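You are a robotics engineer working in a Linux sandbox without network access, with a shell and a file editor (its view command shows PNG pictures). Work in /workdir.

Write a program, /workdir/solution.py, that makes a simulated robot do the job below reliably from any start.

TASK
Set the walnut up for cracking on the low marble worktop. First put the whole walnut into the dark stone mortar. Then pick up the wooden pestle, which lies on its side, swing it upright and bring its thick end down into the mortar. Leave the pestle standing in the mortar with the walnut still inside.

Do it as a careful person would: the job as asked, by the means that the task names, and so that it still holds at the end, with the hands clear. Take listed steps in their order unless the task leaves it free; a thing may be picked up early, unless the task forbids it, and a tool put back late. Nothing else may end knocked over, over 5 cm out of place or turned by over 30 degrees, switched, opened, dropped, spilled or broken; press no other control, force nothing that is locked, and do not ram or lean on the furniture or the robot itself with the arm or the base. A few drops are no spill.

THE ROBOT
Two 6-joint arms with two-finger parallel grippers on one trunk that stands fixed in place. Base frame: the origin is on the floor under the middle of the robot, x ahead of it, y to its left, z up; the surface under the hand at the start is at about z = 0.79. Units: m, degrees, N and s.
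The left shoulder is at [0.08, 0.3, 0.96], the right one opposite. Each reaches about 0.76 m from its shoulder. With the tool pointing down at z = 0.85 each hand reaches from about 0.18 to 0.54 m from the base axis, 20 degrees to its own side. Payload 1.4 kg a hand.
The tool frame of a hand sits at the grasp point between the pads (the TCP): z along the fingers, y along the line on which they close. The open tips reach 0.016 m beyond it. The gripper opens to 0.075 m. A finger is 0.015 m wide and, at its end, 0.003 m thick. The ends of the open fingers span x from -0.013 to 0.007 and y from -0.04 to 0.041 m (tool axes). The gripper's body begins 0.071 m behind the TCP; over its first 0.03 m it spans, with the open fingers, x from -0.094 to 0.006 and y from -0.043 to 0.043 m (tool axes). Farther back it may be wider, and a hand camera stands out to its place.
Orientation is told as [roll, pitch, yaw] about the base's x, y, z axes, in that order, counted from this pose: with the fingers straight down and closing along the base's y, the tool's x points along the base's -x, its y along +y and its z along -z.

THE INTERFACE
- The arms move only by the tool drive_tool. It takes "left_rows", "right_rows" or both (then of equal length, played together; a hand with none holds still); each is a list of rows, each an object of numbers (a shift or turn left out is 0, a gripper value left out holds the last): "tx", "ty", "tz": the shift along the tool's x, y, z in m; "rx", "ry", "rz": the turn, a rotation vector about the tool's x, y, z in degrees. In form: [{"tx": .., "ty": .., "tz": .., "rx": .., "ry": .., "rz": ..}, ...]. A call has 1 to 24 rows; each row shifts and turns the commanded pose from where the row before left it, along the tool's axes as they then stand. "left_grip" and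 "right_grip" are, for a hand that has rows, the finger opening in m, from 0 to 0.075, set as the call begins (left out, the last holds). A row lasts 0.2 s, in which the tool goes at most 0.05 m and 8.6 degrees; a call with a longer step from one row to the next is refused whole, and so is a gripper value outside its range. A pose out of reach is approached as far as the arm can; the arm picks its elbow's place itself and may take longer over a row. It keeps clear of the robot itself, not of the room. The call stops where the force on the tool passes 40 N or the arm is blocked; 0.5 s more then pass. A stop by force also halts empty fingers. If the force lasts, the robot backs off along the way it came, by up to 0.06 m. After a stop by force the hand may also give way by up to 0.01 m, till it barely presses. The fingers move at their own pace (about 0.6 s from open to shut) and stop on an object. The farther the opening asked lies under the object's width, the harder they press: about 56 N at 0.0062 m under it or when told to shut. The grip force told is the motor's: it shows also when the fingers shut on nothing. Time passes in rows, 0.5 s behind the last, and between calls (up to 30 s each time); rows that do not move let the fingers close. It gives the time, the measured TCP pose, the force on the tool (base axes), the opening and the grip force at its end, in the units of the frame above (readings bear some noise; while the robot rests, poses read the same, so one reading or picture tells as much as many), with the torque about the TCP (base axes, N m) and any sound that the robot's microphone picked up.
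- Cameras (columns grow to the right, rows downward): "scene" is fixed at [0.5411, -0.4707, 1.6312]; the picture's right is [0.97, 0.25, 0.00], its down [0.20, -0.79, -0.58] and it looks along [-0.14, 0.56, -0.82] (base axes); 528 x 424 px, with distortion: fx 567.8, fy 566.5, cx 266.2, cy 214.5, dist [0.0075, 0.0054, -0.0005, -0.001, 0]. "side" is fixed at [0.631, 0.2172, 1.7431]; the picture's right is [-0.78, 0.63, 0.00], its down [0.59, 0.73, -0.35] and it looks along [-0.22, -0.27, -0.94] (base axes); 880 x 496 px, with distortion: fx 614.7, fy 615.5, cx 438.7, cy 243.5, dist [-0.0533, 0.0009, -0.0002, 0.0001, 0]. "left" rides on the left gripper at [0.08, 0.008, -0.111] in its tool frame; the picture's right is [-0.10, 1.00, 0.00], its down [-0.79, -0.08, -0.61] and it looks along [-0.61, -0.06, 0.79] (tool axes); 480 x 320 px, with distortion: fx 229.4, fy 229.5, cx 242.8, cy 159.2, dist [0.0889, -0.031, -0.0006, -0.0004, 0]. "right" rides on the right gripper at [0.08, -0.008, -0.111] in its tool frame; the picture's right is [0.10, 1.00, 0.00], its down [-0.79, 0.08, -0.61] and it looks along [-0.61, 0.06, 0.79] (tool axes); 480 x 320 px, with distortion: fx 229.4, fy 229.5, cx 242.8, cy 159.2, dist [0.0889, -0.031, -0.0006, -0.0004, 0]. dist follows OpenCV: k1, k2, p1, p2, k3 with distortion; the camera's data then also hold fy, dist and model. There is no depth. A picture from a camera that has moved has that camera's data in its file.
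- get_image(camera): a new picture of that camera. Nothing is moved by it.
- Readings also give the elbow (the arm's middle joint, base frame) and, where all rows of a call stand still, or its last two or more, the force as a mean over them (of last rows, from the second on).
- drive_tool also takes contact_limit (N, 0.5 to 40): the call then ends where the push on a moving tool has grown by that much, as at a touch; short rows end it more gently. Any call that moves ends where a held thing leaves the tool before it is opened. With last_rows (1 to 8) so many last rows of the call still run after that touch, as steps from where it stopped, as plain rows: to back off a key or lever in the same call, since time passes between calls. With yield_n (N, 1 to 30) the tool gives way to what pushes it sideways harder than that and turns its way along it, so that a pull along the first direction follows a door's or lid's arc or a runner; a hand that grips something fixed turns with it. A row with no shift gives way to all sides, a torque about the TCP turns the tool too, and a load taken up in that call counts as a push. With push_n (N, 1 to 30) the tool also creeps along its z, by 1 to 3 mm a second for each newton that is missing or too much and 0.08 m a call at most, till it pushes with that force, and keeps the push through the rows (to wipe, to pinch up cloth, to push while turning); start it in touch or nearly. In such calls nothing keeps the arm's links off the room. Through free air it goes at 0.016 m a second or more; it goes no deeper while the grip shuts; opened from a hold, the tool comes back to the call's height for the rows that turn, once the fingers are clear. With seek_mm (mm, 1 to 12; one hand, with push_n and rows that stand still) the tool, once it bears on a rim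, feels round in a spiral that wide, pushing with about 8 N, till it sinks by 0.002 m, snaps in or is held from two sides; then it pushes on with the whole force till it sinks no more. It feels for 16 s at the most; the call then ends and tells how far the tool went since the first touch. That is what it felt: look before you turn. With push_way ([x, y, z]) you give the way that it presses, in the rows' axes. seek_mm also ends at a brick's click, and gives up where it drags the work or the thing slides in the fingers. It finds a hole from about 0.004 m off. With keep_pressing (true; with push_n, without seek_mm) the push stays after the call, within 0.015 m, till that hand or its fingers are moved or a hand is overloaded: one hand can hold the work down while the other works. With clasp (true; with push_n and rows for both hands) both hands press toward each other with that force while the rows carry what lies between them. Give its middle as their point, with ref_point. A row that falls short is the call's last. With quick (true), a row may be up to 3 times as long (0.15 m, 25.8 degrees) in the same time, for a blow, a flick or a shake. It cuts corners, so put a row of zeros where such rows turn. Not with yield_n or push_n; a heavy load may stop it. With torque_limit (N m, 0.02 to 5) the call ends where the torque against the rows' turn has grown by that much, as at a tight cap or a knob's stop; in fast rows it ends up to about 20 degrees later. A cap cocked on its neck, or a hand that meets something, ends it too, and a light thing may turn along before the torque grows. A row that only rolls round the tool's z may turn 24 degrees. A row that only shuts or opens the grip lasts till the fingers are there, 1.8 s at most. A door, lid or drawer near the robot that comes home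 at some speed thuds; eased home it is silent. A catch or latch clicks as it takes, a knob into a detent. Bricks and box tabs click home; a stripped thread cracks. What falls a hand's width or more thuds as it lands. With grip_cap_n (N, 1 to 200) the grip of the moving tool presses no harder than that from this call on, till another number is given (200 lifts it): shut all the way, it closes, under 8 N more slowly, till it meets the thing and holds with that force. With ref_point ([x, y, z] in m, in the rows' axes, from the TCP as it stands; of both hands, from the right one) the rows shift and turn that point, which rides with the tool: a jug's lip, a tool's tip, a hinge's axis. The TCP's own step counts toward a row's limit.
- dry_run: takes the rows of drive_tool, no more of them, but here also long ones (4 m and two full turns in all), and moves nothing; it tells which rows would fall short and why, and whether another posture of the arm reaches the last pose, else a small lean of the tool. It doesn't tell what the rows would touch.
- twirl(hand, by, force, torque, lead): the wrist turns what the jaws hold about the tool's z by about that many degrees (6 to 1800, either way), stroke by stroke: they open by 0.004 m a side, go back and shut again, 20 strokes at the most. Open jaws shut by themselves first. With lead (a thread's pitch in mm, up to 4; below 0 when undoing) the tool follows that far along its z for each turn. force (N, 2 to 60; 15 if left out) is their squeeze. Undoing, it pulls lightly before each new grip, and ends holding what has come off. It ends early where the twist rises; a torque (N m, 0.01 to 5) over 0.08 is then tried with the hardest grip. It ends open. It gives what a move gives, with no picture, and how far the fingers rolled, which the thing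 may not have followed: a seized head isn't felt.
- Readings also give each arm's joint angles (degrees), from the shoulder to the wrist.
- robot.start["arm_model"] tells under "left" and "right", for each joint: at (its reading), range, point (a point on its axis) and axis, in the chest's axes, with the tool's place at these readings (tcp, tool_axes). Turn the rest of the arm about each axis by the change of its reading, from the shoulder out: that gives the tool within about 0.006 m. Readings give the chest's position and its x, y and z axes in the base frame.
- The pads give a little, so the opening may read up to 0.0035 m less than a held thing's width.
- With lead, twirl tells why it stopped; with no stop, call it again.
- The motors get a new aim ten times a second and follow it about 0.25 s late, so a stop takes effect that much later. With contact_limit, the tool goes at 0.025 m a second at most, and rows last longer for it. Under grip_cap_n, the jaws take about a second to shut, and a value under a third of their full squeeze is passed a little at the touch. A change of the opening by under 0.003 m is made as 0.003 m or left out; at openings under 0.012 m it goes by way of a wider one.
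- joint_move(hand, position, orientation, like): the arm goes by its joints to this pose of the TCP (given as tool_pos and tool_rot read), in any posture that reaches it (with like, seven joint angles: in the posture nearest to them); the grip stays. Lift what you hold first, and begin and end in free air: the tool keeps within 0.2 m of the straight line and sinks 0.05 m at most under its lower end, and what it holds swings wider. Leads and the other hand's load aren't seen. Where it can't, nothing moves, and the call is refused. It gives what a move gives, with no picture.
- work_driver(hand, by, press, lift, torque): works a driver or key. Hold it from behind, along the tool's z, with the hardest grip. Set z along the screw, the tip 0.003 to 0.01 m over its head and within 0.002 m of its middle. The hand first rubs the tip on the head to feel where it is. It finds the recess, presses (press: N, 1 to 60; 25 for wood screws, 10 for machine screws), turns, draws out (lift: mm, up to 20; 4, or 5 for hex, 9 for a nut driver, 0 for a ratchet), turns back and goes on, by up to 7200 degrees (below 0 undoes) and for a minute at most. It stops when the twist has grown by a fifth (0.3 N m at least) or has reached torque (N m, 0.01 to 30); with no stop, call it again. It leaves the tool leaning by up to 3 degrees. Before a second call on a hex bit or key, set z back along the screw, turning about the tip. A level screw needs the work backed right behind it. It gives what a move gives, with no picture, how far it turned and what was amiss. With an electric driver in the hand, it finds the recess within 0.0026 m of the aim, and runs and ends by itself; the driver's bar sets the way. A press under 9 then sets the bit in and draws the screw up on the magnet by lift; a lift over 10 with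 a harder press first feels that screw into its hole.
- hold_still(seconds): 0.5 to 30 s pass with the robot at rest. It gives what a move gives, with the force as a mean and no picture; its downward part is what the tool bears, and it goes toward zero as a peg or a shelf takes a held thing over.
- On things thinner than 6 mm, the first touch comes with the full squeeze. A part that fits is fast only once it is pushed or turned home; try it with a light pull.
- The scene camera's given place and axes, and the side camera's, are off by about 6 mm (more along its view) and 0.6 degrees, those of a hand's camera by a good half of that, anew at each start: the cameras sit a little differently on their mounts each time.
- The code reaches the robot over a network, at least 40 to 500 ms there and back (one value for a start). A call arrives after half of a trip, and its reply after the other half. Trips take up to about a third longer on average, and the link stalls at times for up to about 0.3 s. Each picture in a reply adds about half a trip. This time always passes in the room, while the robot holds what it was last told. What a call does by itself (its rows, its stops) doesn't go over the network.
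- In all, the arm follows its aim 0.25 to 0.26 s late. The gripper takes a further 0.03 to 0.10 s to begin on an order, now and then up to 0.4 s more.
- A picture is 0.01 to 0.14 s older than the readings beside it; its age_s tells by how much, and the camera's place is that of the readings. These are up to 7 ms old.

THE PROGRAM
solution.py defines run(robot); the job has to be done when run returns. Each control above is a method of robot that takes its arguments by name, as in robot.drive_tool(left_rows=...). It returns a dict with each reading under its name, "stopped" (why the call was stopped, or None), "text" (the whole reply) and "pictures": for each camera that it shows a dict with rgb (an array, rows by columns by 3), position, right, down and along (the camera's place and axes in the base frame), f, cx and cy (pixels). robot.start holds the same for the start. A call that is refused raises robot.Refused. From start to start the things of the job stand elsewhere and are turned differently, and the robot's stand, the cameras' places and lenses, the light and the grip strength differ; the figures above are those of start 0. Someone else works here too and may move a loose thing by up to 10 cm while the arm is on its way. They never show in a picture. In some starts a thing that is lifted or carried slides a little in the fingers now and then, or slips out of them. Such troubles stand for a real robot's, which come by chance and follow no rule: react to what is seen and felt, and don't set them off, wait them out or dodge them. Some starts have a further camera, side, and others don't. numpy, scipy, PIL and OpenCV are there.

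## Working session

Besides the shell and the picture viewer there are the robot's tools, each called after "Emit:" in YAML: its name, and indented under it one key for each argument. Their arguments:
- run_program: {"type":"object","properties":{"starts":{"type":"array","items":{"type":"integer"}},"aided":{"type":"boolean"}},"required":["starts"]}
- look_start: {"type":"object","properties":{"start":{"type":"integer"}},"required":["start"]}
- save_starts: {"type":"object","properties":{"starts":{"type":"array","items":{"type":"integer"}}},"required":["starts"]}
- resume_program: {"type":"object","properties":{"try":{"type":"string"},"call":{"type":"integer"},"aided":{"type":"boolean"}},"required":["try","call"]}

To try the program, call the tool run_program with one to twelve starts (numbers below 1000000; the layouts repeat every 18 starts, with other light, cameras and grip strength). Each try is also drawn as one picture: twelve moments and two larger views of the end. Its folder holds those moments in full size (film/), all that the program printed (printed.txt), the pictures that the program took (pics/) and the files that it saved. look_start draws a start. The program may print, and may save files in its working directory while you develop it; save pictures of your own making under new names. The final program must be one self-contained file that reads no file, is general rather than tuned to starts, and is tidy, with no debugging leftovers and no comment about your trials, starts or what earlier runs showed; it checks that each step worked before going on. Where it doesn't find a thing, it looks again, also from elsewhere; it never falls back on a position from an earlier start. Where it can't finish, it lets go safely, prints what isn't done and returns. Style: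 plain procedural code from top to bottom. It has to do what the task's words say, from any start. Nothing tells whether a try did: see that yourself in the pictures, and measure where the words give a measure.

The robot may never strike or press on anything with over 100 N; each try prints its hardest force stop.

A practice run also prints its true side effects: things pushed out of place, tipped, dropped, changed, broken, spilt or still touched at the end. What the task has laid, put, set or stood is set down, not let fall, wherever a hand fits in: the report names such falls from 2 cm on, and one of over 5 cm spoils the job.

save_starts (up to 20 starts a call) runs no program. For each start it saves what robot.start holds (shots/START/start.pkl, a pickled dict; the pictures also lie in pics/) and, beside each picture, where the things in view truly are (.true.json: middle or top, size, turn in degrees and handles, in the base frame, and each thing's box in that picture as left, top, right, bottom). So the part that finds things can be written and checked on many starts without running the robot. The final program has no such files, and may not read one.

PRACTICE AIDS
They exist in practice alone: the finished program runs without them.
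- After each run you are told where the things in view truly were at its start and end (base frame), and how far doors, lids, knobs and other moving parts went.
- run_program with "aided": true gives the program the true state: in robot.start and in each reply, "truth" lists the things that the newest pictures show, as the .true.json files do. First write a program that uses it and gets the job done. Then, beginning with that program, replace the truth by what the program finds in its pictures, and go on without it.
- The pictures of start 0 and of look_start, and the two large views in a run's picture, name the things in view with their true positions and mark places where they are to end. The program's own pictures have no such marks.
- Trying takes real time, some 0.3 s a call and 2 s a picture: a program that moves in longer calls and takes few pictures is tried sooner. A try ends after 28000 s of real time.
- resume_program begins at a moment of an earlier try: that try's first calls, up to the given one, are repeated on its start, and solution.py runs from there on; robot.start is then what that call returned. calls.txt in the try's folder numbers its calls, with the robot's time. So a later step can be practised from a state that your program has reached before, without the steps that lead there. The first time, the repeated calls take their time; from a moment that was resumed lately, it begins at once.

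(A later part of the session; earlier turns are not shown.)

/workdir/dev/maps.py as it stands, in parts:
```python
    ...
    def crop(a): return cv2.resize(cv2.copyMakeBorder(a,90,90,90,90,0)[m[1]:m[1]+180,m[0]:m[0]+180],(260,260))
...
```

View /workdir/runs/024_start474435/film.png

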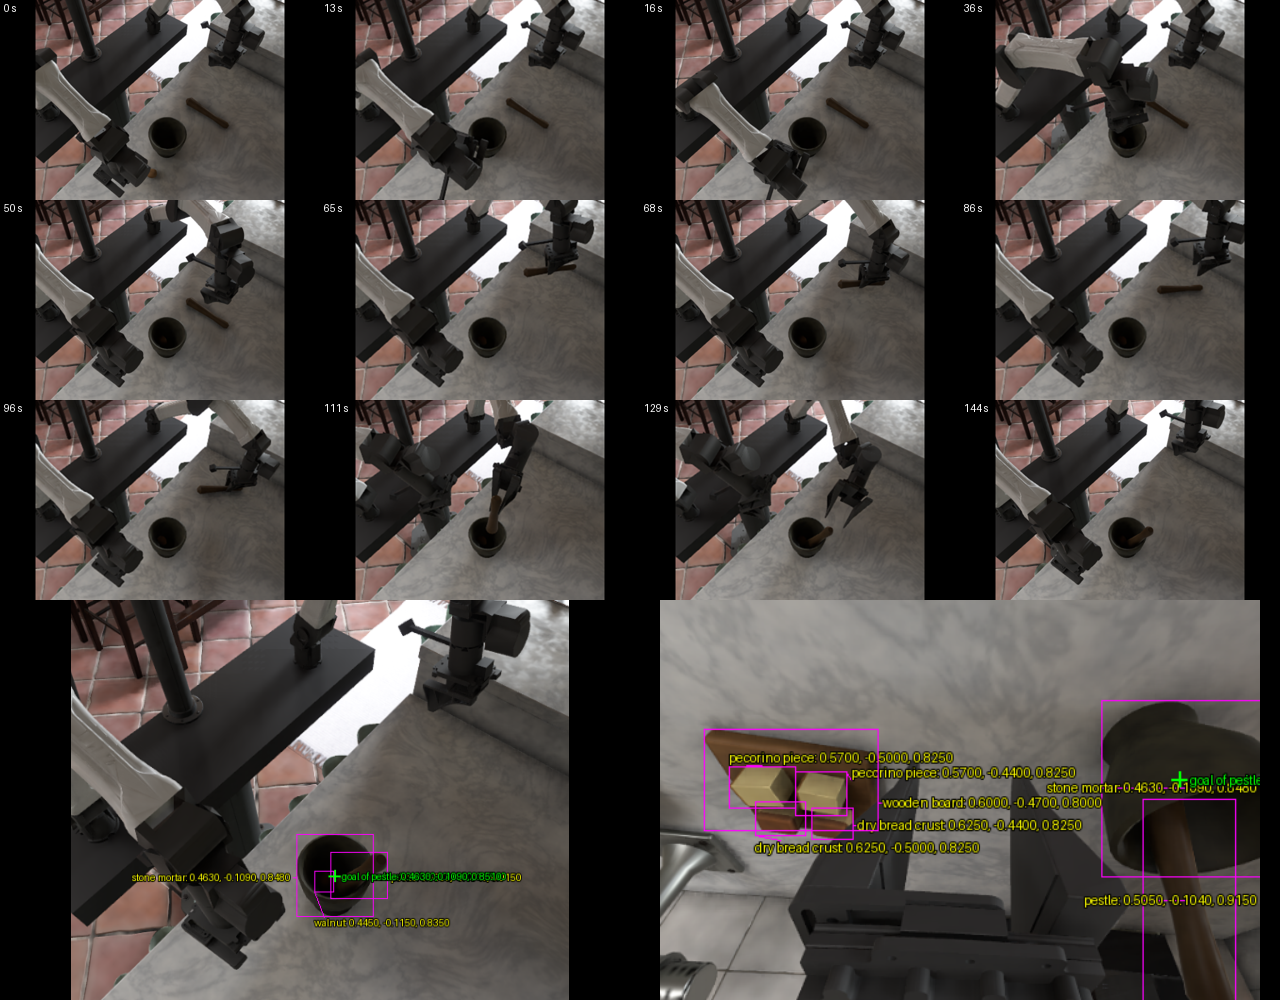

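```bash
cd /workdir; cut -c1-200 runs/024_start474435/calls.txt | head -50; ls runs/024_start474435/pics | grep png | head -40
```

```text
1 0.6 s get_image
2 0.9 s get_image
3 6.4 s drive_tool
4 6.6 s get_image
5 8.9 s drive_tool
6 13.3 s drive_tool
7 13.5 s get_image
8 13.8 s get_image
9 15.6 s drive_tool
10 15.8 s get_image
11 16.1 s get_image
12 16.6 s get_image
13 18.2 s drive_tool
14 18.4 s get_image
15 19.8 s drive_tool
16 20.0 s get_image
17 23.4 s drive_tool
18 25.1 s drive_tool
19 25.3 s get_image
20 30.7 s drive_tool
21 32.5 s drive_tool
22 34.5 s drive_tool
23 36.1 s drive_tool
24 39.4 s drive_tool
25 39.6 s get_image
26 39.9 s get_image
27 44.9 s drive_tool
28 45.1 s get_image
29 47.9 s drive_tool
30 49.7 s drive_tool
31 49.9 s get_image
32 50.2 s get_image
33 51.9 s drive_tool
34 52.1 s get_image
35 52.4 s get_image
36 52.8 s get_image
37 54.5 s drive_tool
38 54.6 s get_image
39 56.2 s drive_tool
40 56.4 s get_image
41 59.5 s drive_tool
42 61.2 s drive_tool
43 61.4 s get_image
44 65.0 s drive_tool
45 65.1 s get_image
46 65.4 s get_image
47 67.4 s drive_tool
48 67.5 s get_image
49 67.9 s get_image
50 72.4 s drive_tool
000_left.png
000_right.png
000_scene.png
000_side.png
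001_scene.png
002_side.png
005_right.png
009_scene.png
010_side.png
012_scene.png
013_side.png
014_right.png
016_right.png
018_right.png
022_right.png
030_scene.png
031_side.png
034_left.png
037_scene.png
038_side.png
040_scene.png
041_side.png
042_left.png
044_left.png
046_left.png
050_left.png
053_scene.png
054_side.png
056_scene.png
057_side.png
065_left.png
069_scene.png
070_side.png
072_scene.png
073_side.png
074_left.png
076_left.png
078_left.png
082_left.png
086_scene.png
```

Emit:
run_program:
  starts: [887584,667343,915272,695473,220114,695625,764706,684149,841970]

```text
start 887584: the program ran to its end; ended at 141 s after 102 calls; force stops 0; side effects: none; picture: runs/025_start887584/film.png
truly, at the start (base frame, m): walnut middle [0.459, -0.133, 0.806], turned -49.0 degrees; stone mortar middle [0.755, 0.024, 0.848], turned -95.0 degrees; pestle middle [0.6, 0.2, 0.807], turned 0.0 degrees; curtain ring middle [0.382, -0.316, 0.7], slid to 0.0 (shut 0.0, open 0.558); curtain ring middle [0.382, 0.368, 0.7], slid to 0.0 (shut 0.0, open 0.08); curtain ring middle [0.382, 0.226, 0.7], slid to 0.0 (shut 0.0, open 0.159); curtain ring middle [0.382, -0.405, 0.7], slid to 0.0 (shut 0.0, open 0.638); curtain ring middle [0.382, -0.202, 0.7], slid to 0.0 (shut 0.0, open 0.478); curtain ring middle [0.382, -0.494, 0.7], slid to 0.0 (shut 0.0, open 0.718); curtain ring middle [0.382, 0.105, 0.7], slid to 0.0 (shut 0.0, open 0.239); pecorino piece middle [0.67, -0.34, 0.825], turned -96.0 degrees; curtain ring middle [0.382, -0.09, 0.7], slid to 0.0 (shut 0.0, open 0.399); pecorino piece middle [0.67, -0.4, 0.825], turned -82.0 degrees; wooden board middle [0.7, -0.37, 0.8], turned -90.0 degrees; dry bread crust middle [0.725, -0.34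, 0.825], turned -98.0 degrees; dry bread crust middle [0.725, -0.4, 0.825], turned -95.0 degrees
truly, at the end (base frame, m): walnut middle [0.756, 0.043, 0.836], turned -10.0 degrees; stone mortar middle [0.755, 0.024, 0.848], turned -95.0 degrees; pestle middle [0.723, -0.002, 0.915], turned 166.0 degrees; curtain ring middle [0.382, -0.202, 0.7], slid to 0.0 (shut 0.0, open 0.478); pecorino piece middle [0.67, -0.34, 0.825], turned -96.0 degrees; pecorino piece middle [0.67, -0.4, 0.825], turned -82.0 degrees; curtain ring middle [0.382, -0.09, 0.7], slid to 0.0 (shut 0.0, open 0.399); wooden board middle [0.7, -0.37, 0.8], turned -90.0 degrees; dry bread crust middle [0.725, -0.34, 0.825], turned -98.0 degrees; dry bread crust middle [0.725, -0.4, 0.825], turned -95.0 degrees; curtain ring middle [0.382, -0.001, 0.7], slid to 0.0 (shut 0.0, open 0.319)
truly, parts that move: curtain ring slides from 0 (shut) to 558 (open) mm: 0 at the start, 0 to 0 on the way, 0 at the end; curtain ring slides from 0 (shut) to 80 (open) mm: 0 at the start, 0 to 0 on the way, 0 at the end; curtain ring slides from 0 (shut) to 159 (open) mm: 0 at the start, 0 to 0 on the way, 0 at the end; curtain ring slides from 0 (shut) to 638 (open) mm: 0 at the start, 0 to 0 on the way, 0 at the end; curtain ring slides from 0 (shut) to 478 (open) mm: 0 at the start, 0 to 0 on the way, 0 at the end; curtain ring slides from 0 (shut) to 718 (open) mm: 0 at the start, 0 to 0 on the way, 0 at the end; curtain ring slides from 0 (shut) to 239 (open) mm: 0 at the start, 0 to 0 on the way, 0 at the end; curtain ring slides from 0 (shut) to 399 (open) mm: 0 at the start, 0 to 0 on the way, 0 at the end
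The walnut is in the mortar and the pestle stands in it.

start 667343: the program ran to its end; ended at 158 s after 107 calls; force stops 0; side effects: none; picture: runs/025_start667343/film.png
truly, at the start (base frame, m): walnut middle [0.644, -0.238, 0.806], turned -151.0 degrees; stone mortar middle [0.685, -0.032, 0.848], turned -156.0 degrees; pestle middle [0.6, 0.1, 0.807], turned 0.0 degrees; curtain ring middle [0.382, -0.302, 0.7], slid to 0.0 (shut 0.0, open 0.478); curtain ring middle [0.382, 0.268, 0.7], slid to 0.0 (shut 0.0, open 0.08); curtain ring middle [0.382, -0.19, 0.7], slid to 0.0 (shut 0.0, open 0.399); curtain ring middle [0.382, -0.416, 0.7], slid to 0.0 (shut 0.0, open 0.558); curtain ring middle [0.382, 0.126, 0.7], slid to 0.0 (shut 0.0, open 0.159); curtain ring middle [0.382, -0.101, 0.7], slid to 0.0 (shut 0.0, open 0.319); curtain ring middle [0.382, -0.505, 0.7], slid to 0.0 (shut 0.0, open 0.638); pecorino piece middle [0.67, -0.44, 0.825], turned -96.0 degrees; pecorino piece middle [0.67, -0.5, 0.825], turned -82.0 degrees; curtain ring middle [0.382, 0.005, 0.7], slid to 0.0 (shut 0.0, open 0.239); wooden board middle [0.7, -0.47, 0.8], turned -90.0 degrees; dry bread crust middle [0.725, -0.44, 0.825], turned -98.0 degrees; dry bread crust middle [0.725, -0.5, 0.825], turned -95.0 degrees
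truly, at the end (base frame, m): walnut middle [0.691, -0.015, 0.836], turned -117.0 degrees; stone mortar middle [0.685, -0.032, 0.848], turned -156.0 degrees; pestle middle [0.677, -0.072, 0.915], turned -179.0 degrees; curtain ring middle [0.382, 0.268, 0.7], slid to 0.0 (shut 0.0, open 0.08); curtain ring middle [0.382, -0.101, 0.7], slid to 0.0 (shut 0.0, open 0.319); pecorino piece middle [0.67, -0.44, 0.825], turned -96.0 degrees; pecorino piece middle [0.67, -0.5, 0.825], turned -82.0 degrees; dry bread crust middle [0.725, -0.44, 0.825], turned -98.0 degrees; wooden board middle [0.7, -0.47, 0.8], turned -90.0 degrees; curtain ring middle [0.382, 0.005, 0.7], slid to 0.0 (shut 0.0, open 0.239); dry bread crust middle [0.725, -0.5, 0.825], turned -95.0 degrees
truly, parts that move: curtain ring slides from 0 (shut) to 478 (open) mm: 0 at the start, 0 to 0 on the way, 0 at the end; curtain ring slides from 0 (shut) to 80 (open) mm: 0 at the start, 0 to 0 on the way, 0 at the end; curtain ring slides from 0 (shut) to 399 (open) mm: 0 at the start, 0 to 0 on the way, 0 at the end; curtain ring slides from 0 (shut) to 558 (open) mm: 0 at the start, 0 to 0 on the way, 0 at the end; curtain ring slides from 0 (shut) to 159 (open) mm: 0 at the start, 0 to 0 on the way, 0 at the end; curtain ring slides from 0 (shut) to 319 (open) mm: 0 at the start, 0 to 0 on the way, 0 at the end; curtain ring slides from 0 (shut) to 638 (open) mm: 0 at the start, 0 to 0 on the way, 0 at the end; curtain ring slides from 0 (shut) to 239 (open) mm: 0 at the start, 0 to 0 on the way, 0 at the end
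The walnut is in the mortar and the pestle stands in it.

start 915272: the program ran to its end; ended at 138 s after 100 calls; force stops 0; side effects: none; picture: runs/025_start915272/film.png
truly, at the start (base frame, m): walnut middle [0.443, -0.266, 0.806], turned -55.0 degrees; stone mortar middle [0.472, -0.039, 0.848], turned 103.0 degrees; pestle middle [0.55, 0.1, 0.807], turned 0.0 degrees; curtain ring middle [0.332, -0.19, 0.7], slid to 0.0 (shut 0.0, open 0.399); curtain ring middle [0.332, 0.126, 0.7], slid to 0.0 (shut 0.0, open 0.159); pecorino piece middle [0.62, -0.44, 0.825], turned -96.0 degrees; curtain ring middle [0.332, -0.101, 0.7], slid to 0.0 (shut 0.0, open 0.319); pecorino piece middle [0.62, -0.5, 0.825], turned -82.0 degrees; wooden board middle [0.65, -0.47, 0.8], turned -90.0 degrees; dry bread crust middle [0.675, -0.44, 0.825], turned -98.0 degrees; dry bread crust middle [0.675, -0.5, 0.825], turned -95.0 degrees
truly, at the end (base frame, m): walnut middle [0.456, -0.051, 0.836], turned -58.0 degrees; stone mortar middle [0.472, -0.039, 0.848], turned 102.0 degrees; pestle middle [0.512, -0.028, 0.915], turned 113.0 degrees; pecorino piece middle [0.62, -0.44, 0.825], turned -96.0 degrees; pecorino piece middle [0.62, -0.5, 0.825], turned -82.0 degrees; dry bread crust middle [0.675, -0.44, 0.825], turned -98.0 degrees; wooden board middle [0.65, -0.47, 0.8], turned -90.0 degrees; dry bread crust middle [0.675, -0.5, 0.825], turned -95.0 degrees
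truly, parts that move: curtain ring slides from 0 (shut) to 399 (open) mm: 0 at the start, 0 to 0 on the way, 0 at the end; curtain ring slides from 0 (shut) to 159 (open) mm: 0 at the start, 0 to 0 on the way, 0 at the end; curtain ring slides from 0 (shut) to 319 (open) mm: 0 at the start, 0 to 0 on the way, 0 at the end; curtain ring slides from 0 (shut) to 239 (open) mm: 0 at the start, 0 to 0 on the way, 0 at the end; curtain ring slides from 0 (shut) to 80 (open) mm: 0 at the start, 0 to 0 on the way, 0 at the end
The walnut is in the mortar and the pestle stands in it.

start 695473: the program ran to its end; ended at 140 s after 100 calls; force stops 0; side effects: none; picture: runs/025_start695473/film.png
truly, at the start (base frame, m): walnut middle [0.47, -0.072, 0.806], turned 14.0 degrees; stone mortar middle [0.655, -0.034, 0.848], turned -162.0 degrees; pestle middle [0.6, 0.15, 0.807], turned 0.0 degrees; curtain ring middle [0.382, 0.318, 0.7], slid to 0.0 (shut 0.0, open 0.08); curtain ring middle [0.382, -0.252, 0.7], slid to 0.0 (shut 0.0, open 0.478); curtain ring middle [0.382, -0.366, 0.7], slid to 0.0 (shut 0.0, open 0.558); curtain ring middle [0.382, 0.176, 0.7], slid to 0.0 (shut 0.0, open 0.159); curtain ring middle [0.382, -0.14, 0.7], slid to 0.0 (shut 0.0, open 0.399); curtain ring middle [0.382, -0.455, 0.7], slid to 0.0 (shut 0.0, open 0.638); pecorino piece middle [0.67, -0.39, 0.825], turned -96.0 degrees; curtain ring middle [0.382, 0.055, 0.7], slid to 0.0 (shut 0.0, open 0.239); curtain ring middle [0.382, -0.051, 0.7], slid to 0.0 (shut 0.0, open 0.319); curtain ring middle [0.382, -0.544, 0.7], slid to 0.0 (shut 0.0, open 0.718); pecorino piece middle [0.67, -0.45, 0.825], turned -82.0 degrees; wooden board middle [0.7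, -0.42, 0.8], turned -90.0 degrees; dry bread crust middle [0.725, -0.39, 0.825], turned -98.0 degrees
truly, at the end (base frame, m): walnut middle [0.638, -0.042, 0.836], turned -171.0 degrees; stone mortar middle [0.655, -0.034, 0.848], turned -162.0 degrees; pestle middle [0.696, -0.021, 0.915], turned 152.0 degrees; curtain ring middle [0.382, -0.252, 0.7], slid to 0.0 (shut 0.0, open 0.478); curtain ring middle [0.382, 0.318, 0.7], slid to 0.0 (shut 0.0, open 0.08); curtain ring middle [0.382, -0.14, 0.7], slid to 0.0 (shut 0.0, open 0.399); pecorino piece middle [0.67, -0.39, 0.825], turned -96.0 degrees; pecorino piece middle [0.67, -0.45, 0.825], turned -82.0 degrees; curtain ring middle [0.382, -0.051, 0.7], slid to 0.0 (shut 0.0, open 0.319); wooden board middle [0.7, -0.42, 0.8], turned -90.0 degrees; dry bread crust middle [0.725, -0.39, 0.825], turned -98.0 degrees; dry bread crust middle [0.725, -0.45, 0.825], turned -95.0 degrees
truly, parts that move: curtain ring slides from 0 (shut) to 80 (open) mm: 0 at the start, 0 to 0 on the way, 0 at the end; curtain ring slides from 0 (shut) to 478 (open) mm: 0 at the start, 0 to 0 on the way, 0 at the end; curtain ring slides from 0 (shut) to 558 (open) mm: 0 at the start, 0 to 0 on the way, 0 at the end; curtain ring slides from 0 (shut) to 159 (open) mm: 0 at the start, 0 to 0 on the way, 0 at the end; curtain ring slides from 0 (shut) to 399 (open) mm: 0 at the start, 0 to 0 on the way, 0 at the end; curtain ring slides from 0 (shut) to 638 (open) mm: 0 at the start, 0 to 0 on the way, 0 at the end; curtain ring slides from 0 (shut) to 239 (open) mm: 0 at the start, 0 to 0 on the way, 0 at the end; curtain ring slides from 0 (shut) to 319 (open) mm: 0 at the start, 0 to 0 on the way, 0 at the end
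The walnut is in the mortar and the pestle stands in it.

start 220114: the program ran to its end; ended at 142 s after 101 calls; force stops 0; side effects: none; picture: runs/025_start220114/film.png
truly, at the start (base frame, m): walnut middle [0.517, -0.13, 0.806], turned 112.0 degrees; stone mortar middle [0.685, -0.109, 0.848], turned -86.0 degrees; pestle middle [0.6, 0.2, 0.807], turned 0.0 degrees; curtain ring middle [0.382, -0.316, 0.7], slid to 0.0 (shut 0.0, open 0.558); curtain ring middle [0.382, 0.368, 0.7], slid to 0.0 (shut 0.0, open 0.08); curtain ring middle [0.382, 0.226, 0.7], slid to 0.0 (shut 0.0, open 0.159); curtain ring middle [0.382, -0.202, 0.7], slid to 0.0 (shut 0.0, open 0.478); curtain ring middle [0.382, -0.405, 0.7], slid to 0.0 (shut 0.0, open 0.638); curtain ring middle [0.382, -0.494, 0.7], slid to 0.0 (shut 0.0, open 0.718); curtain ring middle [0.382, 0.105, 0.7], slid to 0.0 (shut 0.0, open 0.239); curtain ring middle [0.382, -0.09, 0.7], slid to 0.0 (shut 0.0, open 0.399); pecorino piece middle [0.67, -0.34, 0.825], turned -96.0 degrees; pecorino piece middle [0.67, -0.4, 0.825], turned -82.0 degrees; wooden board middle [0.7, -0.37, 0.8], turned -90.0 degrees; dry bread crust middle [0.725, -0.34, 0.825], turned -98.0 degrees; dry bread crust middle [0.725, -0.4, 0.825], turned -95.0 degrees
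truly, at the end (base frame, m): walnut middle [0.701, -0.097, 0.836], turned 56.0 degrees; stone mortar middle [0.685, -0.109, 0.848], turned -86.0 degrees; pestle middle [0.65, -0.131, 0.915], turned 156.0 degrees; pecorino piece middle [0.67, -0.34, 0.825], turned -96.0 degrees; pecorino piece middle [0.67, -0.4, 0.825], turned -82.0 degrees; curtain ring middle [0.382, -0.09, 0.7], slid to 0.0 (shut 0.0, open 0.399); wooden board middle [0.7, -0.37, 0.8], turned -90.0 degrees; dry bread crust middle [0.725, -0.34, 0.825], turned -98.0 degrees; dry bread crust middle [0.725, -0.4, 0.825], turned -95.0 degrees; curtain ring middle [0.382, -0.001, 0.7], slid to 0.0 (shut 0.0, open 0.319)
truly, parts that move: curtain ring slides from 0 (shut) to 558 (open) mm: 0 at the start, 0 to 0 on the way, 0 at the end; curtain ring slides from 0 (shut) to 80 (open) mm: 0 at the start, 0 to 0 on the way, 0 at the end; curtain ring slides from 0 (shut) to 159 (open) mm: 0 at the start, 0 to 0 on the way, 0 at the end; curtain ring slides from 0 (shut) to 478 (open) mm: 0 at the start, 0 to 0 on the way, 0 at the end; curtain ring slides from 0 (shut) to 638 (open) mm: 0 at the start, 0 to 0 on the way, 0 at the end; curtain ring slides from 0 (shut) to 718 (open) mm: 0 at the start, 0 to 0 on the way, 0 at the end; curtain ring slides from 0 (shut) to 239 (open) mm: 0 at the start, 0 to 0 on the way, 0 at the end; curtain ring slides from 0 (shut) to 399 (open) mm: 0 at the start, 0 to 0 on the way, 0 at the end
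The walnut is in the mortar and the pestle stands in it.

start 695625: the program ran to its end; ended at 148 s after 102 calls; force stops 0; side effects: none; picture: runs/025_start695625/film.png
truly, at the start (base frame, m): walnut middle [0.512, -0.122, 0.806], turned -107.0 degrees; stone mortar middle [0.615, 0.023, 0.848], turned 78.0 degrees; pestle middle [0.55, 0.2, 0.807], turned 0.0 degrees; curtain ring middle [0.332, -0.202, 0.7], slid to 0.0 (shut 0.0, open 0.478); pecorino piece middle [0.62, -0.34, 0.825], turned -96.0 degrees; pecorino piece middle [0.62, -0.4, 0.825], turned -82.0 degrees; wooden board middle [0.65, -0.37, 0.8], turned -90.0 degrees; curtain ring middle [0.332, 0.105, 0.7], slid to 0.0 (shut 0.0, open 0.239); dry bread crust middle [0.675, -0.34, 0.825], turned -98.0 degrees; curtain ring middle [0.332, -0.09, 0.7], slid to 0.0 (shut 0.0, open 0.399); dry bread crust middle [0.675, -0.4, 0.825], turned -95.0 degrees; bowl middle [0.665, -0.65, 0.821], turned 103.0 degrees
truly, at the end (base frame, m): walnut middle [0.619, 0.042, 0.835], turned -106.0 degrees; stone mortar middle [0.615, 0.023, 0.848], turned 78.0 degrees; pestle middle [0.611, -0.019, 0.915], turned 110.0 degrees; pecorino piece middle [0.62, -0.34, 0.825], turned -96.0 degrees; pecorino piece middle [0.62, -0.4, 0.825], turned -82.0 degrees; wooden board middle [0.65, -0.37, 0.8], turned -90.0 degrees; dry bread crust middle [0.675, -0.34, 0.825], turned -98.0 degrees; dry bread crust middle [0.675, -0.4, 0.825], turned -95.0 degrees; bowl middle [0.665, -0.65, 0.821], turned 103.0 degrees
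truly, parts that move: curtain ring slides from 0 (shut) to 478 (open) mm: 0 at the start, 0 to 0 on the way, 0 at the end; curtain ring slides from 0 (shut) to 239 (open) mm: 0 at the start, 0 to 0 on the way, 0 at the end; curtain ring slides from 0 (shut) to 399 (open) mm: 0 at the start, 0 to 0 on the way, 0 at the end; oven door turns from 0 (shut) to 88 (open) degrees: -0 at the start, -0 to -0 on the way, -0 at the end
The walnut is in the mortar and the pestle stands in it.

start 764706: the program ran to its end; ended at 137 s after 100 calls; force stops 0; side effects: none; picture: runs/025_start764706/film.png
truly, at the start (base frame, m): walnut middle [0.643, -0.239, 0.806], turned 93.0 degrees; stone mortar middle [0.7, -0.043, 0.848], turned 94.0 degrees; pestle middle [0.6, 0.1, 0.807], turned 0.0 degrees; curtain ring middle [0.382, -0.302, 0.7], slid to 0.0 (shut 0.0, open 0.478); curtain ring middle [0.382, 0.268, 0.7], slid to 0.0 (shut 0.0, open 0.08); curtain ring middle [0.382, -0.19, 0.7], slid to 0.0 (shut 0.0, open 0.399); curtain ring middle [0.382, -0.416, 0.7], slid to 0.0 (shut 0.0, open 0.558); curtain ring middle [0.382, 0.126, 0.7], slid to 0.0 (shut 0.0, open 0.159); curtain ring middle [0.382, -0.101, 0.7], slid to 0.0 (shut 0.0, open 0.319); curtain ring middle [0.382, -0.505, 0.7], slid to 0.0 (shut 0.0, open 0.638); pecorino piece middle [0.67, -0.44, 0.825], turned -96.0 degrees; pecorino piece middle [0.67, -0.5, 0.825], turned -82.0 degrees; curtain ring middle [0.382, 0.005, 0.7], slid to 0.0 (shut 0.0, open 0.239); wooden board middle [0.7, -0.47, 0.8], turned -90.0 degrees; dry bread crust middle [0.725, -0.44, 0.825], turned -98.0 degrees; dry bread crust middle [0.725, -0.5, 0.825], turned -95.0 degrees
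truly, at the end (base frame, m): walnut middle [0.712, -0.029, 0.835], turned 105.0 degrees; stone mortar middle [0.7, -0.043, 0.848], turned 94.0 degrees; pestle middle [0.688, -0.082, 0.915], turned 144.0 degrees; curtain ring middle [0.382, -0.19, 0.7], slid to 0.0 (shut 0.0, open 0.399); curtain ring middle [0.382, -0.101, 0.7], slid to 0.0 (shut 0.0, open 0.319); pecorino piece middle [0.67, -0.44, 0.825], turned -96.0 degrees; pecorino piece middle [0.67, -0.5, 0.825], turned -82.0 degrees; dry bread crust middle [0.725, -0.44, 0.825], turned -98.0 degrees; wooden board middle [0.7, -0.47, 0.8], turned -90.0 degrees; curtain ring middle [0.382, 0.005, 0.7], slid to 0.0 (shut 0.0, open 0.239); dry bread crust middle [0.725, -0.5, 0.825], turned -95.0 degrees
truly, parts that move: curtain ring slides from 0 (shut) to 478 (open) mm: 0 at the start, 0 to 0 on the way, 0 at the end; curtain ring slides from 0 (shut) to 80 (open) mm: 0 at the start, 0 to 0 on the way, 0 at the end; curtain ring slides from 0 (shut) to 399 (open) mm: 0 at the start, 0 to 0 on the way, 0 at the end; curtain ring slides from 0 (shut) to 558 (open) mm: 0 at the start, 0 to 0 on the way, 0 at the end; curtain ring slides from 0 (shut) to 159 (open) mm: 0 at the start, 0 to 0 on the way, 0 at the end; curtain ring slides from 0 (shut) to 319 (open) mm: 0 at the start, 0 to 0 on the way, 0 at the end; curtain ring slides from 0 (shut) to 638 (open) mm: 0 at the start, 0 to 0 on the way, 0 at the end; curtain ring slides from 0 (shut) to 239 (open) mm: 0 at the start, 0 to 0 on the way, 0 at the end
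The walnut is in the mortar and the pestle stands in it.

start 684149: the program ran to its end; ended at 129 s after 101 calls; force stops 0; side effects: none; picture: runs/025_start684149/film.png
truly, at the start (base frame, m): walnut middle [0.408, -0.176, 0.806], turned 10.0 degrees; stone mortar middle [0.616, -0.031, 0.848], turned -144.0 degrees; pestle middle [0.5, 0.1, 0.807], turned 0.0 degrees; pecorino piece middle [0.57, -0.44, 0.825], turned -96.0 degrees; pecorino piece middle [0.57, -0.5, 0.825], turned -82.0 degrees; dry bread crust middle [0.625, -0.44, 0.825], turned -98.0 degrees; wooden board middle [0.6, -0.47, 0.8], turned -90.0 degrees; dry bread crust middle [0.625, -0.5, 0.825], turned -95.0 degrees
truly, at the end (base frame, m): walnut middle [0.608, -0.048, 0.835], turned 142.0 degrees; stone mortar middle [0.616, -0.031, 0.848], turned -144.0 degrees; pestle middle [0.641, 0.001, 0.915], turned 114.0 degrees; pecorino piece middle [0.57, -0.44, 0.825], turned -96.0 degrees; dry bread crust middle [0.625, -0.44, 0.825], turned -98.0 degrees; pecorino piece middle [0.57, -0.5, 0.825], turned -82.0 degrees; wooden board middle [0.6, -0.47, 0.8], turned -90.0 degrees; dry bread crust middle [0.625, -0.5, 0.825], turned -95.0 degrees
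truly, parts that move: oven door turns from 0 (shut) to 88 (open) degrees: -0 at the start, -0 to -0 on the way, -0 at the end
The walnut is in the mortar and the pestle stands in it.

start 841970: the program ran to its end; ended at 180 s after 113 calls; force stops 0; side effects: none; picture: runs/025_start841970/film.png
truly, at the start (base frame, m): walnut middle [0.612, -0.102, 0.806], turned 3.0 degrees; stone mortar middle [0.441, -0.042, 0.848], turned 165.0 degrees; pestle middle [0.55, 0.15, 0.807], turned 0.0 degrees; curtain ring middle [0.332, -0.252, 0.7], slid to 0.0 (shut 0.0, open 0.478); curtain ring middle [0.332, 0.176, 0.7], slid to 0.0 (shut 0.0, open 0.159); pecorino piece middle [0.62, -0.39, 0.825], turned -96.0 degrees; curtain ring middle [0.332, -0.14, 0.7], slid to 0.0 (shut 0.0, open 0.399); pecorino piece middle [0.62, -0.45, 0.825], turned -82.0 degrees; wooden board middle [0.65, -0.42, 0.8], turned -90.0 degrees; dry bread crust middle [0.675, -0.39, 0.825], turned -98.0 degrees; curtain ring middle [0.332, 0.055, 0.7], slid to 0.0 (shut 0.0, open 0.239); curtain ring middle [0.332, -0.051, 0.7], slid to 0.0 (shut 0.0, open 0.319); dry bread crust middle [0.675, -0.45, 0.825], turned -95.0 degrees; curtain ring middle [0.332, -0.699, 0.7], slid to 0.0 (shut 0.0, open 0.797)
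truly, at the end (base frame, m): walnut middle [0.436, -0.114, 0.835], turned -25.0 degrees; stone mortar middle [0.432, -0.133, 0.848], turned 167.0 degrees; pestle middle [0.411, -0.17, 0.914], turned 109.0 degrees; pecorino piece middle [0.62, -0.39, 0.825], turned -96.0 degrees; pecorino piece middle [0.62, -0.45, 0.825], turned -82.0 degrees; wooden board middle [0.65, -0.42, 0.8], turned -90.0 degrees; dry bread crust middle [0.675, -0.39, 0.825], turned -98.0 degrees; dry bread crust middle [0.675, -0.45, 0.825], turned -95.0 degrees
truly, parts that move: curtain ring slides from 0 (shut) to 478 (open) mm: 0 at the start, 0 to 0 on the way, 0 at the end; curtain ring slides from 0 (shut) to 159 (open) mm: 0 at the start, 0 to 0 on the way, 0 at the end; curtain ring slides from 0 (shut) to 399 (open) mm: 0 at the start, 0 to 0 on the way, 0 at the end; curtain ring slides from 0 (shut) to 239 (open) mm: 0 at the start, 0 to 0 on the way, 0 at the end; curtain ring slides from 0 (shut) to 319 (open) mm: 0 at the start, 0 to 0 on the way, 0 at the end; curtain ring slides from 0 (shut) to 797 (open) mm: 0 at the start, 0 to 0 on the way, 0 at the end; curtain ring slides from 0 (shut) to 80 (open) mm: 0 at the start, 0 to 0 on the way, 0 at the end
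Trying again: the mortar has been moved.
The walnut is in the mortar and the pestle stands in it.
```

```bash
cd /workdir; cp solution.py dev/final_v8.py; cat > solution.py <<'E'
from PIL import Image
import numpy as np
def run(robot):
    print(robot.start["text"][:900])
    print("stopped", robot.start.get("stopped"))
    for c in ("scene","side","right"):
        robot.get_image(camera=c)
E
python3 - <<'E'
from PIL import Image
d='runs/024_start474435/pics/'
ims=[Image.open(d+n).convert('RGB').resize((480,320)) for n in ('014_right.png','016_right.png','018_right.png','022_right.png')]
o=Image.new('RGB',(960,640))
for k,i in enumerate(ims): o.paste(i,(k%2*480,k//2*320))
o.save('dev/a.png')
E
```

```text
(no output)
```

Emit:
resume_program:
  try: "024_start474435"
  call: 20

```text
start 474435: the program ran to its end; ended at 32 s after 3 calls; force stops 0; side effects: none; picture: runs/026_start474435/film.png
truly, at the start (base frame, m): walnut middle [0.486, -0.223, 0.806], turned -131.0 degrees; stone mortar middle [0.463, -0.109, 0.848], turned 11.0 degrees; pestle middle [0.5, 0.1, 0.807], turned 0.0 degrees; curtain ring middle [0.282, -0.302, 0.7], slid to 0.0 (shut 0.0, open 0.478); curtain ring middle [0.282, 0.268, 0.7], slid to 0.0 (shut 0.0, open 0.08); curtain ring middle [0.282, -0.19, 0.7], slid to 0.0 (shut 0.0, open 0.399); curtain ring middle [0.282, -0.416, 0.7], slid to 0.0 (shut 0.0, open 0.558); pecorino piece middle [0.57, -0.5, 0.825], turned -82.0 degrees; dry bread crust middle [0.625, -0.44, 0.825], turned -98.0 degrees; wooden board middle [0.6, -0.47, 0.8], turned -90.0 degrees; curtain ring middle [0.282, 0.126, 0.7], slid to 0.0 (shut 0.0, open 0.159); dry bread crust middle [0.625, -0.5, 0.825], turned -95.0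 degrees
truly, at the end (base frame, m): walnut middle [0.445, -0.115, 0.835], turned 149.0 degrees; stone mortar middle [0.463, -0.109, 0.848], turned 11.0 degrees; pestle middle [0.5, 0.1, 0.807], turned 0.0 degrees; curtain ring middle [0.282, 0.268, 0.7], slid to 0.0 (shut 0.0, open 0.08); curtain ring middle [0.282, 0.126, 0.7], slid to 0.0 (shut 0.0, open 0.159); curtain ring middle [0.282, -0.19, 0.7], slid to 0.0 (shut 0.0, open 0.399); pecorino piece middle [0.57, -0.44, 0.825], turned -96.0 degrees; dry bread crust middle [0.625, -0.44, 0.825], turned -98.0 degrees; curtain ring middle [0.282, -0.302, 0.7], slid to 0.0 (shut 0.0, open 0.478); wooden board middle [0.6, -0.47, 0.8], turned -90.0 degrees; pecorino piece middle [0.57, -0.5, 0.825], turned -82.0 degrees; dry bread crust middle [0.625, -0.5, 0.825], turned -95.0 degrees
truly, parts that move: curtain ring slides from 0 (shut) to 478 (open) mm: 0 at the start, 0 to 0 on the way, 0 at the end; curtain ring slides from 0 (shut) to 80 (open) mm: 0 at the start, 0 to 0 on the way, 0 at the end; curtain ring slides from 0 (shut) to 399 (open) mm: 0 at the start, 0 to 0 on the way, 0 at the end; curtain ring slides from 0 (shut) to 558 (open) mm: 0 at the start, 0 to 0 on the way, 0 at the end; curtain ring slides from 0 (shut) to 159 (open) mm: 0 at the start, 0 to 0 on the way, 0 at the end
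t: 30.7
left_tool_pos: [0.3984, 0.3013, 0.8853]
left_tool_rot: [-0.4, -0.4, 0.1]
left_ft_force: [0.6, 0.6, 0.0]
left_ft_torque: [0.02, -0.01, 0.01]
left_finger_gap: 0.0751
left_gripper_force: 0.1
left_joint angles: [-0.4, 26.6, 0.0, 93.3, 59.7, 89.6, -0.3]
left_elbow: [0.1978, 0.301, 1.196]
right_tool_pos: [0.4606, -0.1519, 1.0017]
right_tool_rot: [1.5, -15.7, 43.4]
right_ft_force: [0.0, -0.6, 0.2]
right_ft_torque: [0.0, -0.01, 0.0]
right_finger_gap: 0.0
right_gripper_force: 43.0
right_joint angles: [19.6, 33.3, 0.0, 55.5, 77.3, 82.4, -23.0]
right_elbow: [0.215, -0.2439, 1.1811]
right joints allow a turn about the tool's z of: [140.0, -90.0]
chest position: [-0.0001, -0.0001, 0.9598]
chest axes: [[1.0, 0.0, 0.0], [0.0, 1.0, 0.0], [0.0, 0.0, 1.0]]
stopped in row 18 (right hand): the held thing left the tool; the commanded pose is now the measured one
stopped stopped in row 18 (right hand): the held thing left the tool; the commanded pose is now the measured one
```

Emit:
resume_program:
  try: "024_start474435"
  call: 22

```text
start 474435: the program ran to its end; ended at 35 s after 3 calls; force stops 0; side effects: none; picture: runs/027_start474435/film.png
truly, at the start (base frame, m): walnut middle [0.486, -0.223, 0.806], turned -131.0 degrees; stone mortar middle [0.463, -0.109, 0.848], turned 11.0 degrees; pestle middle [0.5, 0.1, 0.807], turned 0.0 degrees; curtain ring middle [0.282, -0.302, 0.7], slid to 0.0 (shut 0.0, open 0.478); curtain ring middle [0.282, 0.268, 0.7], slid to 0.0 (shut 0.0, open 0.08); curtain ring middle [0.282, -0.19, 0.7], slid to 0.0 (shut 0.0, open 0.399); curtain ring middle [0.282, -0.416, 0.7], slid to 0.0 (shut 0.0, open 0.558); pecorino piece middle [0.57, -0.5, 0.825], turned -82.0 degrees; dry bread crust middle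 [0.625, -0.44, 0.825], turned -98.0 degrees; wooden board middle [0.6, -0.47, 0.8], turned -90.0 degrees; curtain ring middle [0.282, 0.126, 0.7], slid to 0.0 (shut 0.0, open 0.159); dry bread crust middle [0.625, -0.5, 0.825], turned -95.0 degrees
truly, at the end (base frame, m): walnut middle [0.467, -0.09, 0.836], turned 153.0 degrees; stone mortar middle [0.463, -0.109, 0.848], turned 11.0 degrees; pestle middle [0.5, 0.1, 0.807], turned 0.0 degrees; curtain ring middle [0.282, 0.268, 0.7], slid to 0.0 (shut 0.0, open 0.08); curtain ring middle [0.282, 0.126, 0.7], slid to 0.0 (shut 0.0, open 0.159); curtain ring middle [0.282, -0.19, 0.7], slid to 0.0 (shut 0.0, open 0.399); pecorino piece middle [0.57, -0.44, 0.825], turned -96.0 degrees; dry bread crust middle [0.625, -0.44, 0.825], turned -98.0 degrees; wooden board middle [0.6, -0.47, 0.8], turned -90.0 degrees; pecorino piece middle [0.57, -0.5, 0.825], turned -82.0 degrees
truly, parts that move: curtain ring slides from 0 (shut) to 478 (open) mm: 0 at the start, 0 to 0 on the way, 0 at the end; curtain ring slides from 0 (shut) to 80 (open) mm: 0 at the start, 0 to 0 on the way, 0 at the end; curtain ring slides from 0 (shut) to 399 (open) mm: 0 at the start, 0 to 0 on the way, 0 at the end; curtain ring slides from 0 (shut) to 558 (open) mm: 0 at the start, 0 to 0 on the way, 0 at the end; curtain ring slides from 0 (shut) to 159 (open) mm: 0 at the start, 0 to 0 on the way, 0 at the end
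t: 34.4
left_tool_pos: [0.3984, 0.3011, 0.8853]
left_tool_rot: [-0.4, -0.4, 0.1]
left_ft_force: [0.6, 0.7, 0.0]
left_mean force: [0.2, 0.02, 0.08]
left_ft_torque: [-0.03, 0.0, -0.02]
left_finger_gap: 0.0751
left_gripper_force: 0.1
left_joint angles: [-0.4, 26.6, 0.0, 93.3, 59.7, 89.6, -0.3]
left_elbow: [0.1978, 0.301, 1.196]
right_tool_pos: [0.447, -0.1163, 0.9993]
right_tool_rot: [-0.4, -12.0, 25.6]
right_ft_force: [0.5, -0.1, 1.3]
right_mean force: [0.75, 0.23, 1.58]
right_ft_torque: [0.04, 0.09, -0.01]
right_finger_gap: 0.0502
right_gripper_force: 0.1
right_joint angles: [25.5, 37.4, 0.0, 49.4, 81.3, 90.4, -0.1]
right_elbow: [0.223, -0.2219, 1.1699]
right joints allow a turn about the tool's z of: [120.0, -120.0]
chest position: [-0.0001, -0.0001, 0.9598]
chest axes: [[1.0, 0.0, 0.0], [0.0, 1.0, 0.0], [0.0, 0.0, 1.0]]
heard: thud
stopped None
```

View /workdir/dev/a.png

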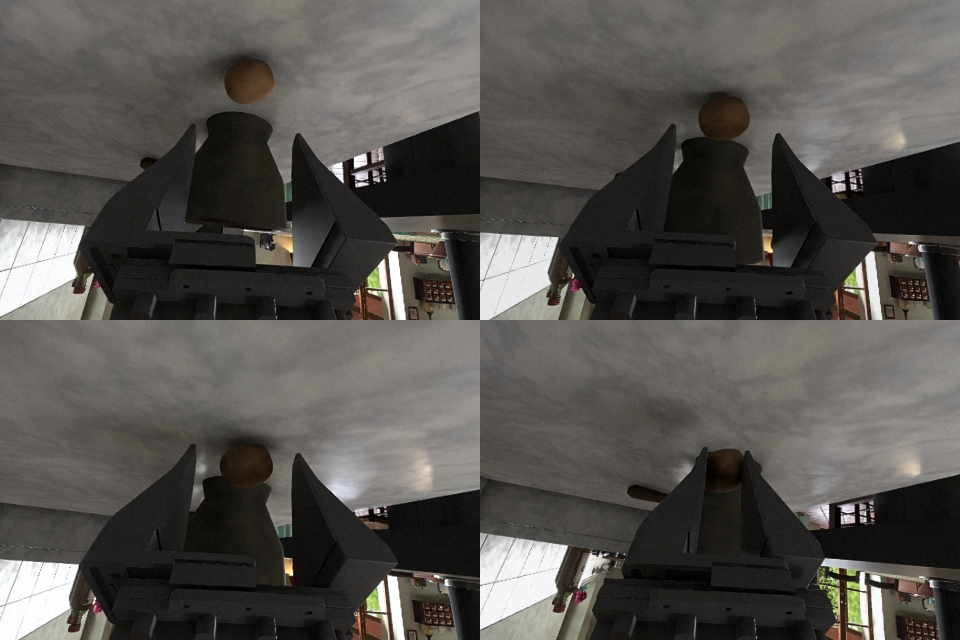

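```bash
cd /workdir; cp dev/final_v8.py solution.py; md5sum solution.py; python3 - <<'E'
from PIL import Image, ImageDraw
import glob,os,re
runs=sorted(glob.glob('runs/024_*')+glob.glob('runs/025_*'))
o=Image.new('RGB',(6*220,3*200))
for k,r in enumerate(runs):
    fs=sorted(f for f in glob.glob(r+'/pics/*.png') if re.search('(left|right)',os.path.basename(f)) and not os.path.basename(f).startswith('000'))
    nums=[int(os.path.basename(f)[:3]) for f in fs]
    # the first hand picture that comes four calls after the previous one follows the grip and the lift
    pick=None
    for i in range(2,len(fs)):
        if nums[i]-nums[i-1] in (4,6) and nums[i-1]-nums[i-2]==2: pick=fs[i];break
    if pick is None: print(r,nums); continue
    im=Image.open(pick).convert('RGB').crop((170,90,320,226)).resize((220,200))
    im=im.point(lambda v:min(255,int(255*(v/255)**0.7)))
    ImageDraw.Draw(im).text((3,3),r[14:]+' '+os.path.basename(pick),fill='yellow')
    o.paste(im,(k%6*220,k//6*200))
o.save('dev/a.png')
E
```

```text
0236d114859a4113ed118565ec242451  solution.py
```

View /workdir/dev/a.png

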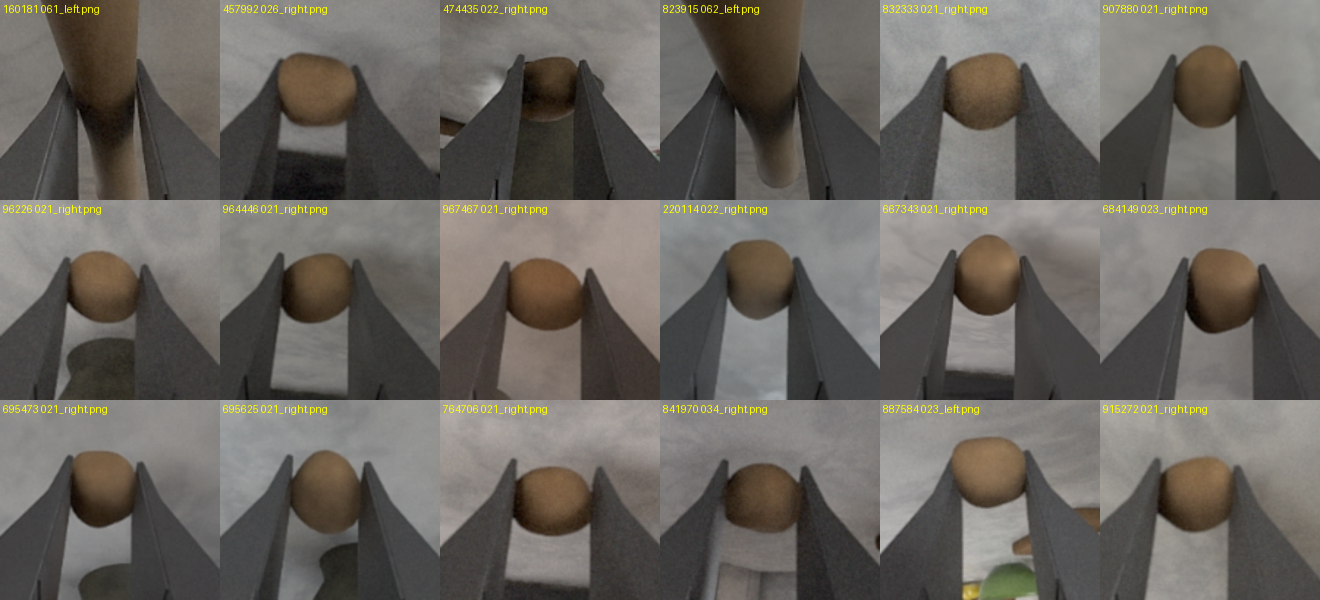

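```bash
cd /workdir; cat > solution.py <<'E'
def run(robot):
    s = robot.start
    for k in ("t", "right_tool_pos", "right_tool_rot", "right_finger_gap", "right_gripper_force", "right_joint angles", "right_ft_force"):
        print(k, s.get(k))
    r = robot.get_image(camera="right")
    print([t for t in r["truth"] if "walnut" in str(t)][:1])
    p = r["pictures"]["right"]
    print({k: p[k] for k in ("position", "right", "down", "along")})
E
```

```text
(no output)
```

Emit:
resume_program:
  try: "024_start474435"
  call: 16
  aided: true

```text
start 474435: the program ran to its end; ended at 20 s after 1 calls; force stops 0; side effects: none; picture: runs/028_start474435/film.png
truly, at the start (base frame, m): walnut middle [0.486, -0.223, 0.806], turned -131.0 degrees; stone mortar middle [0.463, -0.109, 0.848], turned 11.0 degrees; pestle middle [0.5, 0.1, 0.807], turned 0.0 degrees; curtain ring middle [0.282, -0.302, 0.7], slid to 0.0 (shut 0.0, open 0.478); curtain ring middle [0.282, 0.268, 0.7], slid to 0.0 (shut 0.0, open 0.08); curtain ring middle [0.282, -0.19, 0.7], slid to 0.0 (shut 0.0, open 0.399); curtain ring middle [0.282, -0.416, 0.7], slid to 0.0 (shut 0.0, open 0.558); pecorino piece middle [0.57, -0.5, 0.825], turned -82.0 degrees; dry bread crust middle [0.625, -0.44, 0.825], turned -98.0 degrees; wooden board middle [0.6, -0.47, 0.8], turned -90.0 degrees; curtain ring middle [0.282, 0.126, 0.7], slid to 0.0 (shut 0.0, open 0.159); dry bread crust middle [0.625, -0.5, 0.825], turned -95.0 degrees
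truly, at the end (base frame, m): walnut middle [0.486, -0.223, 0.806], turned -131.0 degrees; stone mortar middle [0.463, -0.109, 0.848], turned 11.0 degrees; pestle middle [0.5, 0.1, 0.807], turned 0.0 degrees; curtain ring middle [0.282, 0.268, 0.7], slid to 0.0 (shut 0.0, open 0.08); dry bread crust middle [0.625, -0.44, 0.825], turned -98.0 degrees; curtain ring middle [0.282, -0.19, 0.7], slid to 0.0 (shut 0.0, open 0.399); curtain ring middle [0.282, -0.302, 0.7], slid to 0.0 (shut 0.0, open 0.478); wooden board middle [0.6, -0.47, 0.8], turned -90.0 degrees; pecorino piece middle [0.57, -0.5, 0.825], turned -82.0 degrees; curtain ring middle [0.282, 0.126, 0.7], slid to 0.0 (shut 0.0, open 0.159); dry bread crust middle [0.625, -0.5, 0.825], turned -95.0 degrees; curtain ring middle [0.282, -0.416, 0.7], slid to 0.0 (shut 0.0, open 0.558)
truly, parts that move: curtain ring slides from 0 (shut) to 478 (open) mm: 0 at the start, 0 to 0 on the way, 0 at the end; curtain ring slides from 0 (shut) to 80 (open) mm: 0 at the start, 0 to 0 on the way, 0 at the end; curtain ring slides from 0 (shut) to 399 (open) mm: 0 at the start, 0 to 0 on the way, 0 at the end; curtain ring slides from 0 (shut) to 558 (open) mm: 0 at the start, 0 to 0 on the way, 0 at the end; curtain ring slides from 0 (shut) to 159 (open) mm: 0 at the start, 0 to 0 on the way, 0 at the end
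t 20.0
right_tool_pos [0.4886, -0.2419, 0.8161]
right_tool_rot [-0.7, -34.9, 101.0]
right_finger_gap 0.0651
right_gripper_force 0.1
right_joint angles [0.0, 46.5, 0.0, 78.4, 61.9, 55.7, -102.9]
right_ft_force [-0.3, -0.1, 2.0]
[{'name': 'walnut', 'centre': [0.486, -0.223, 0.806], 'size': [0.035, 0.03, 0.031], 'yaw': -131.0, 'tilt': 0, 'foot_top_z': [0.79, 0.821]}]
{'position': array([ 0.5197, -0.3677,  0.8602]), 'right': array([-0.9632, -0.2612, -0.0648]), 'down': array([-0.1384,  0.2743,  0.9517]), 'along': array([-0.2308,  0.9255, -0.3003])}
```

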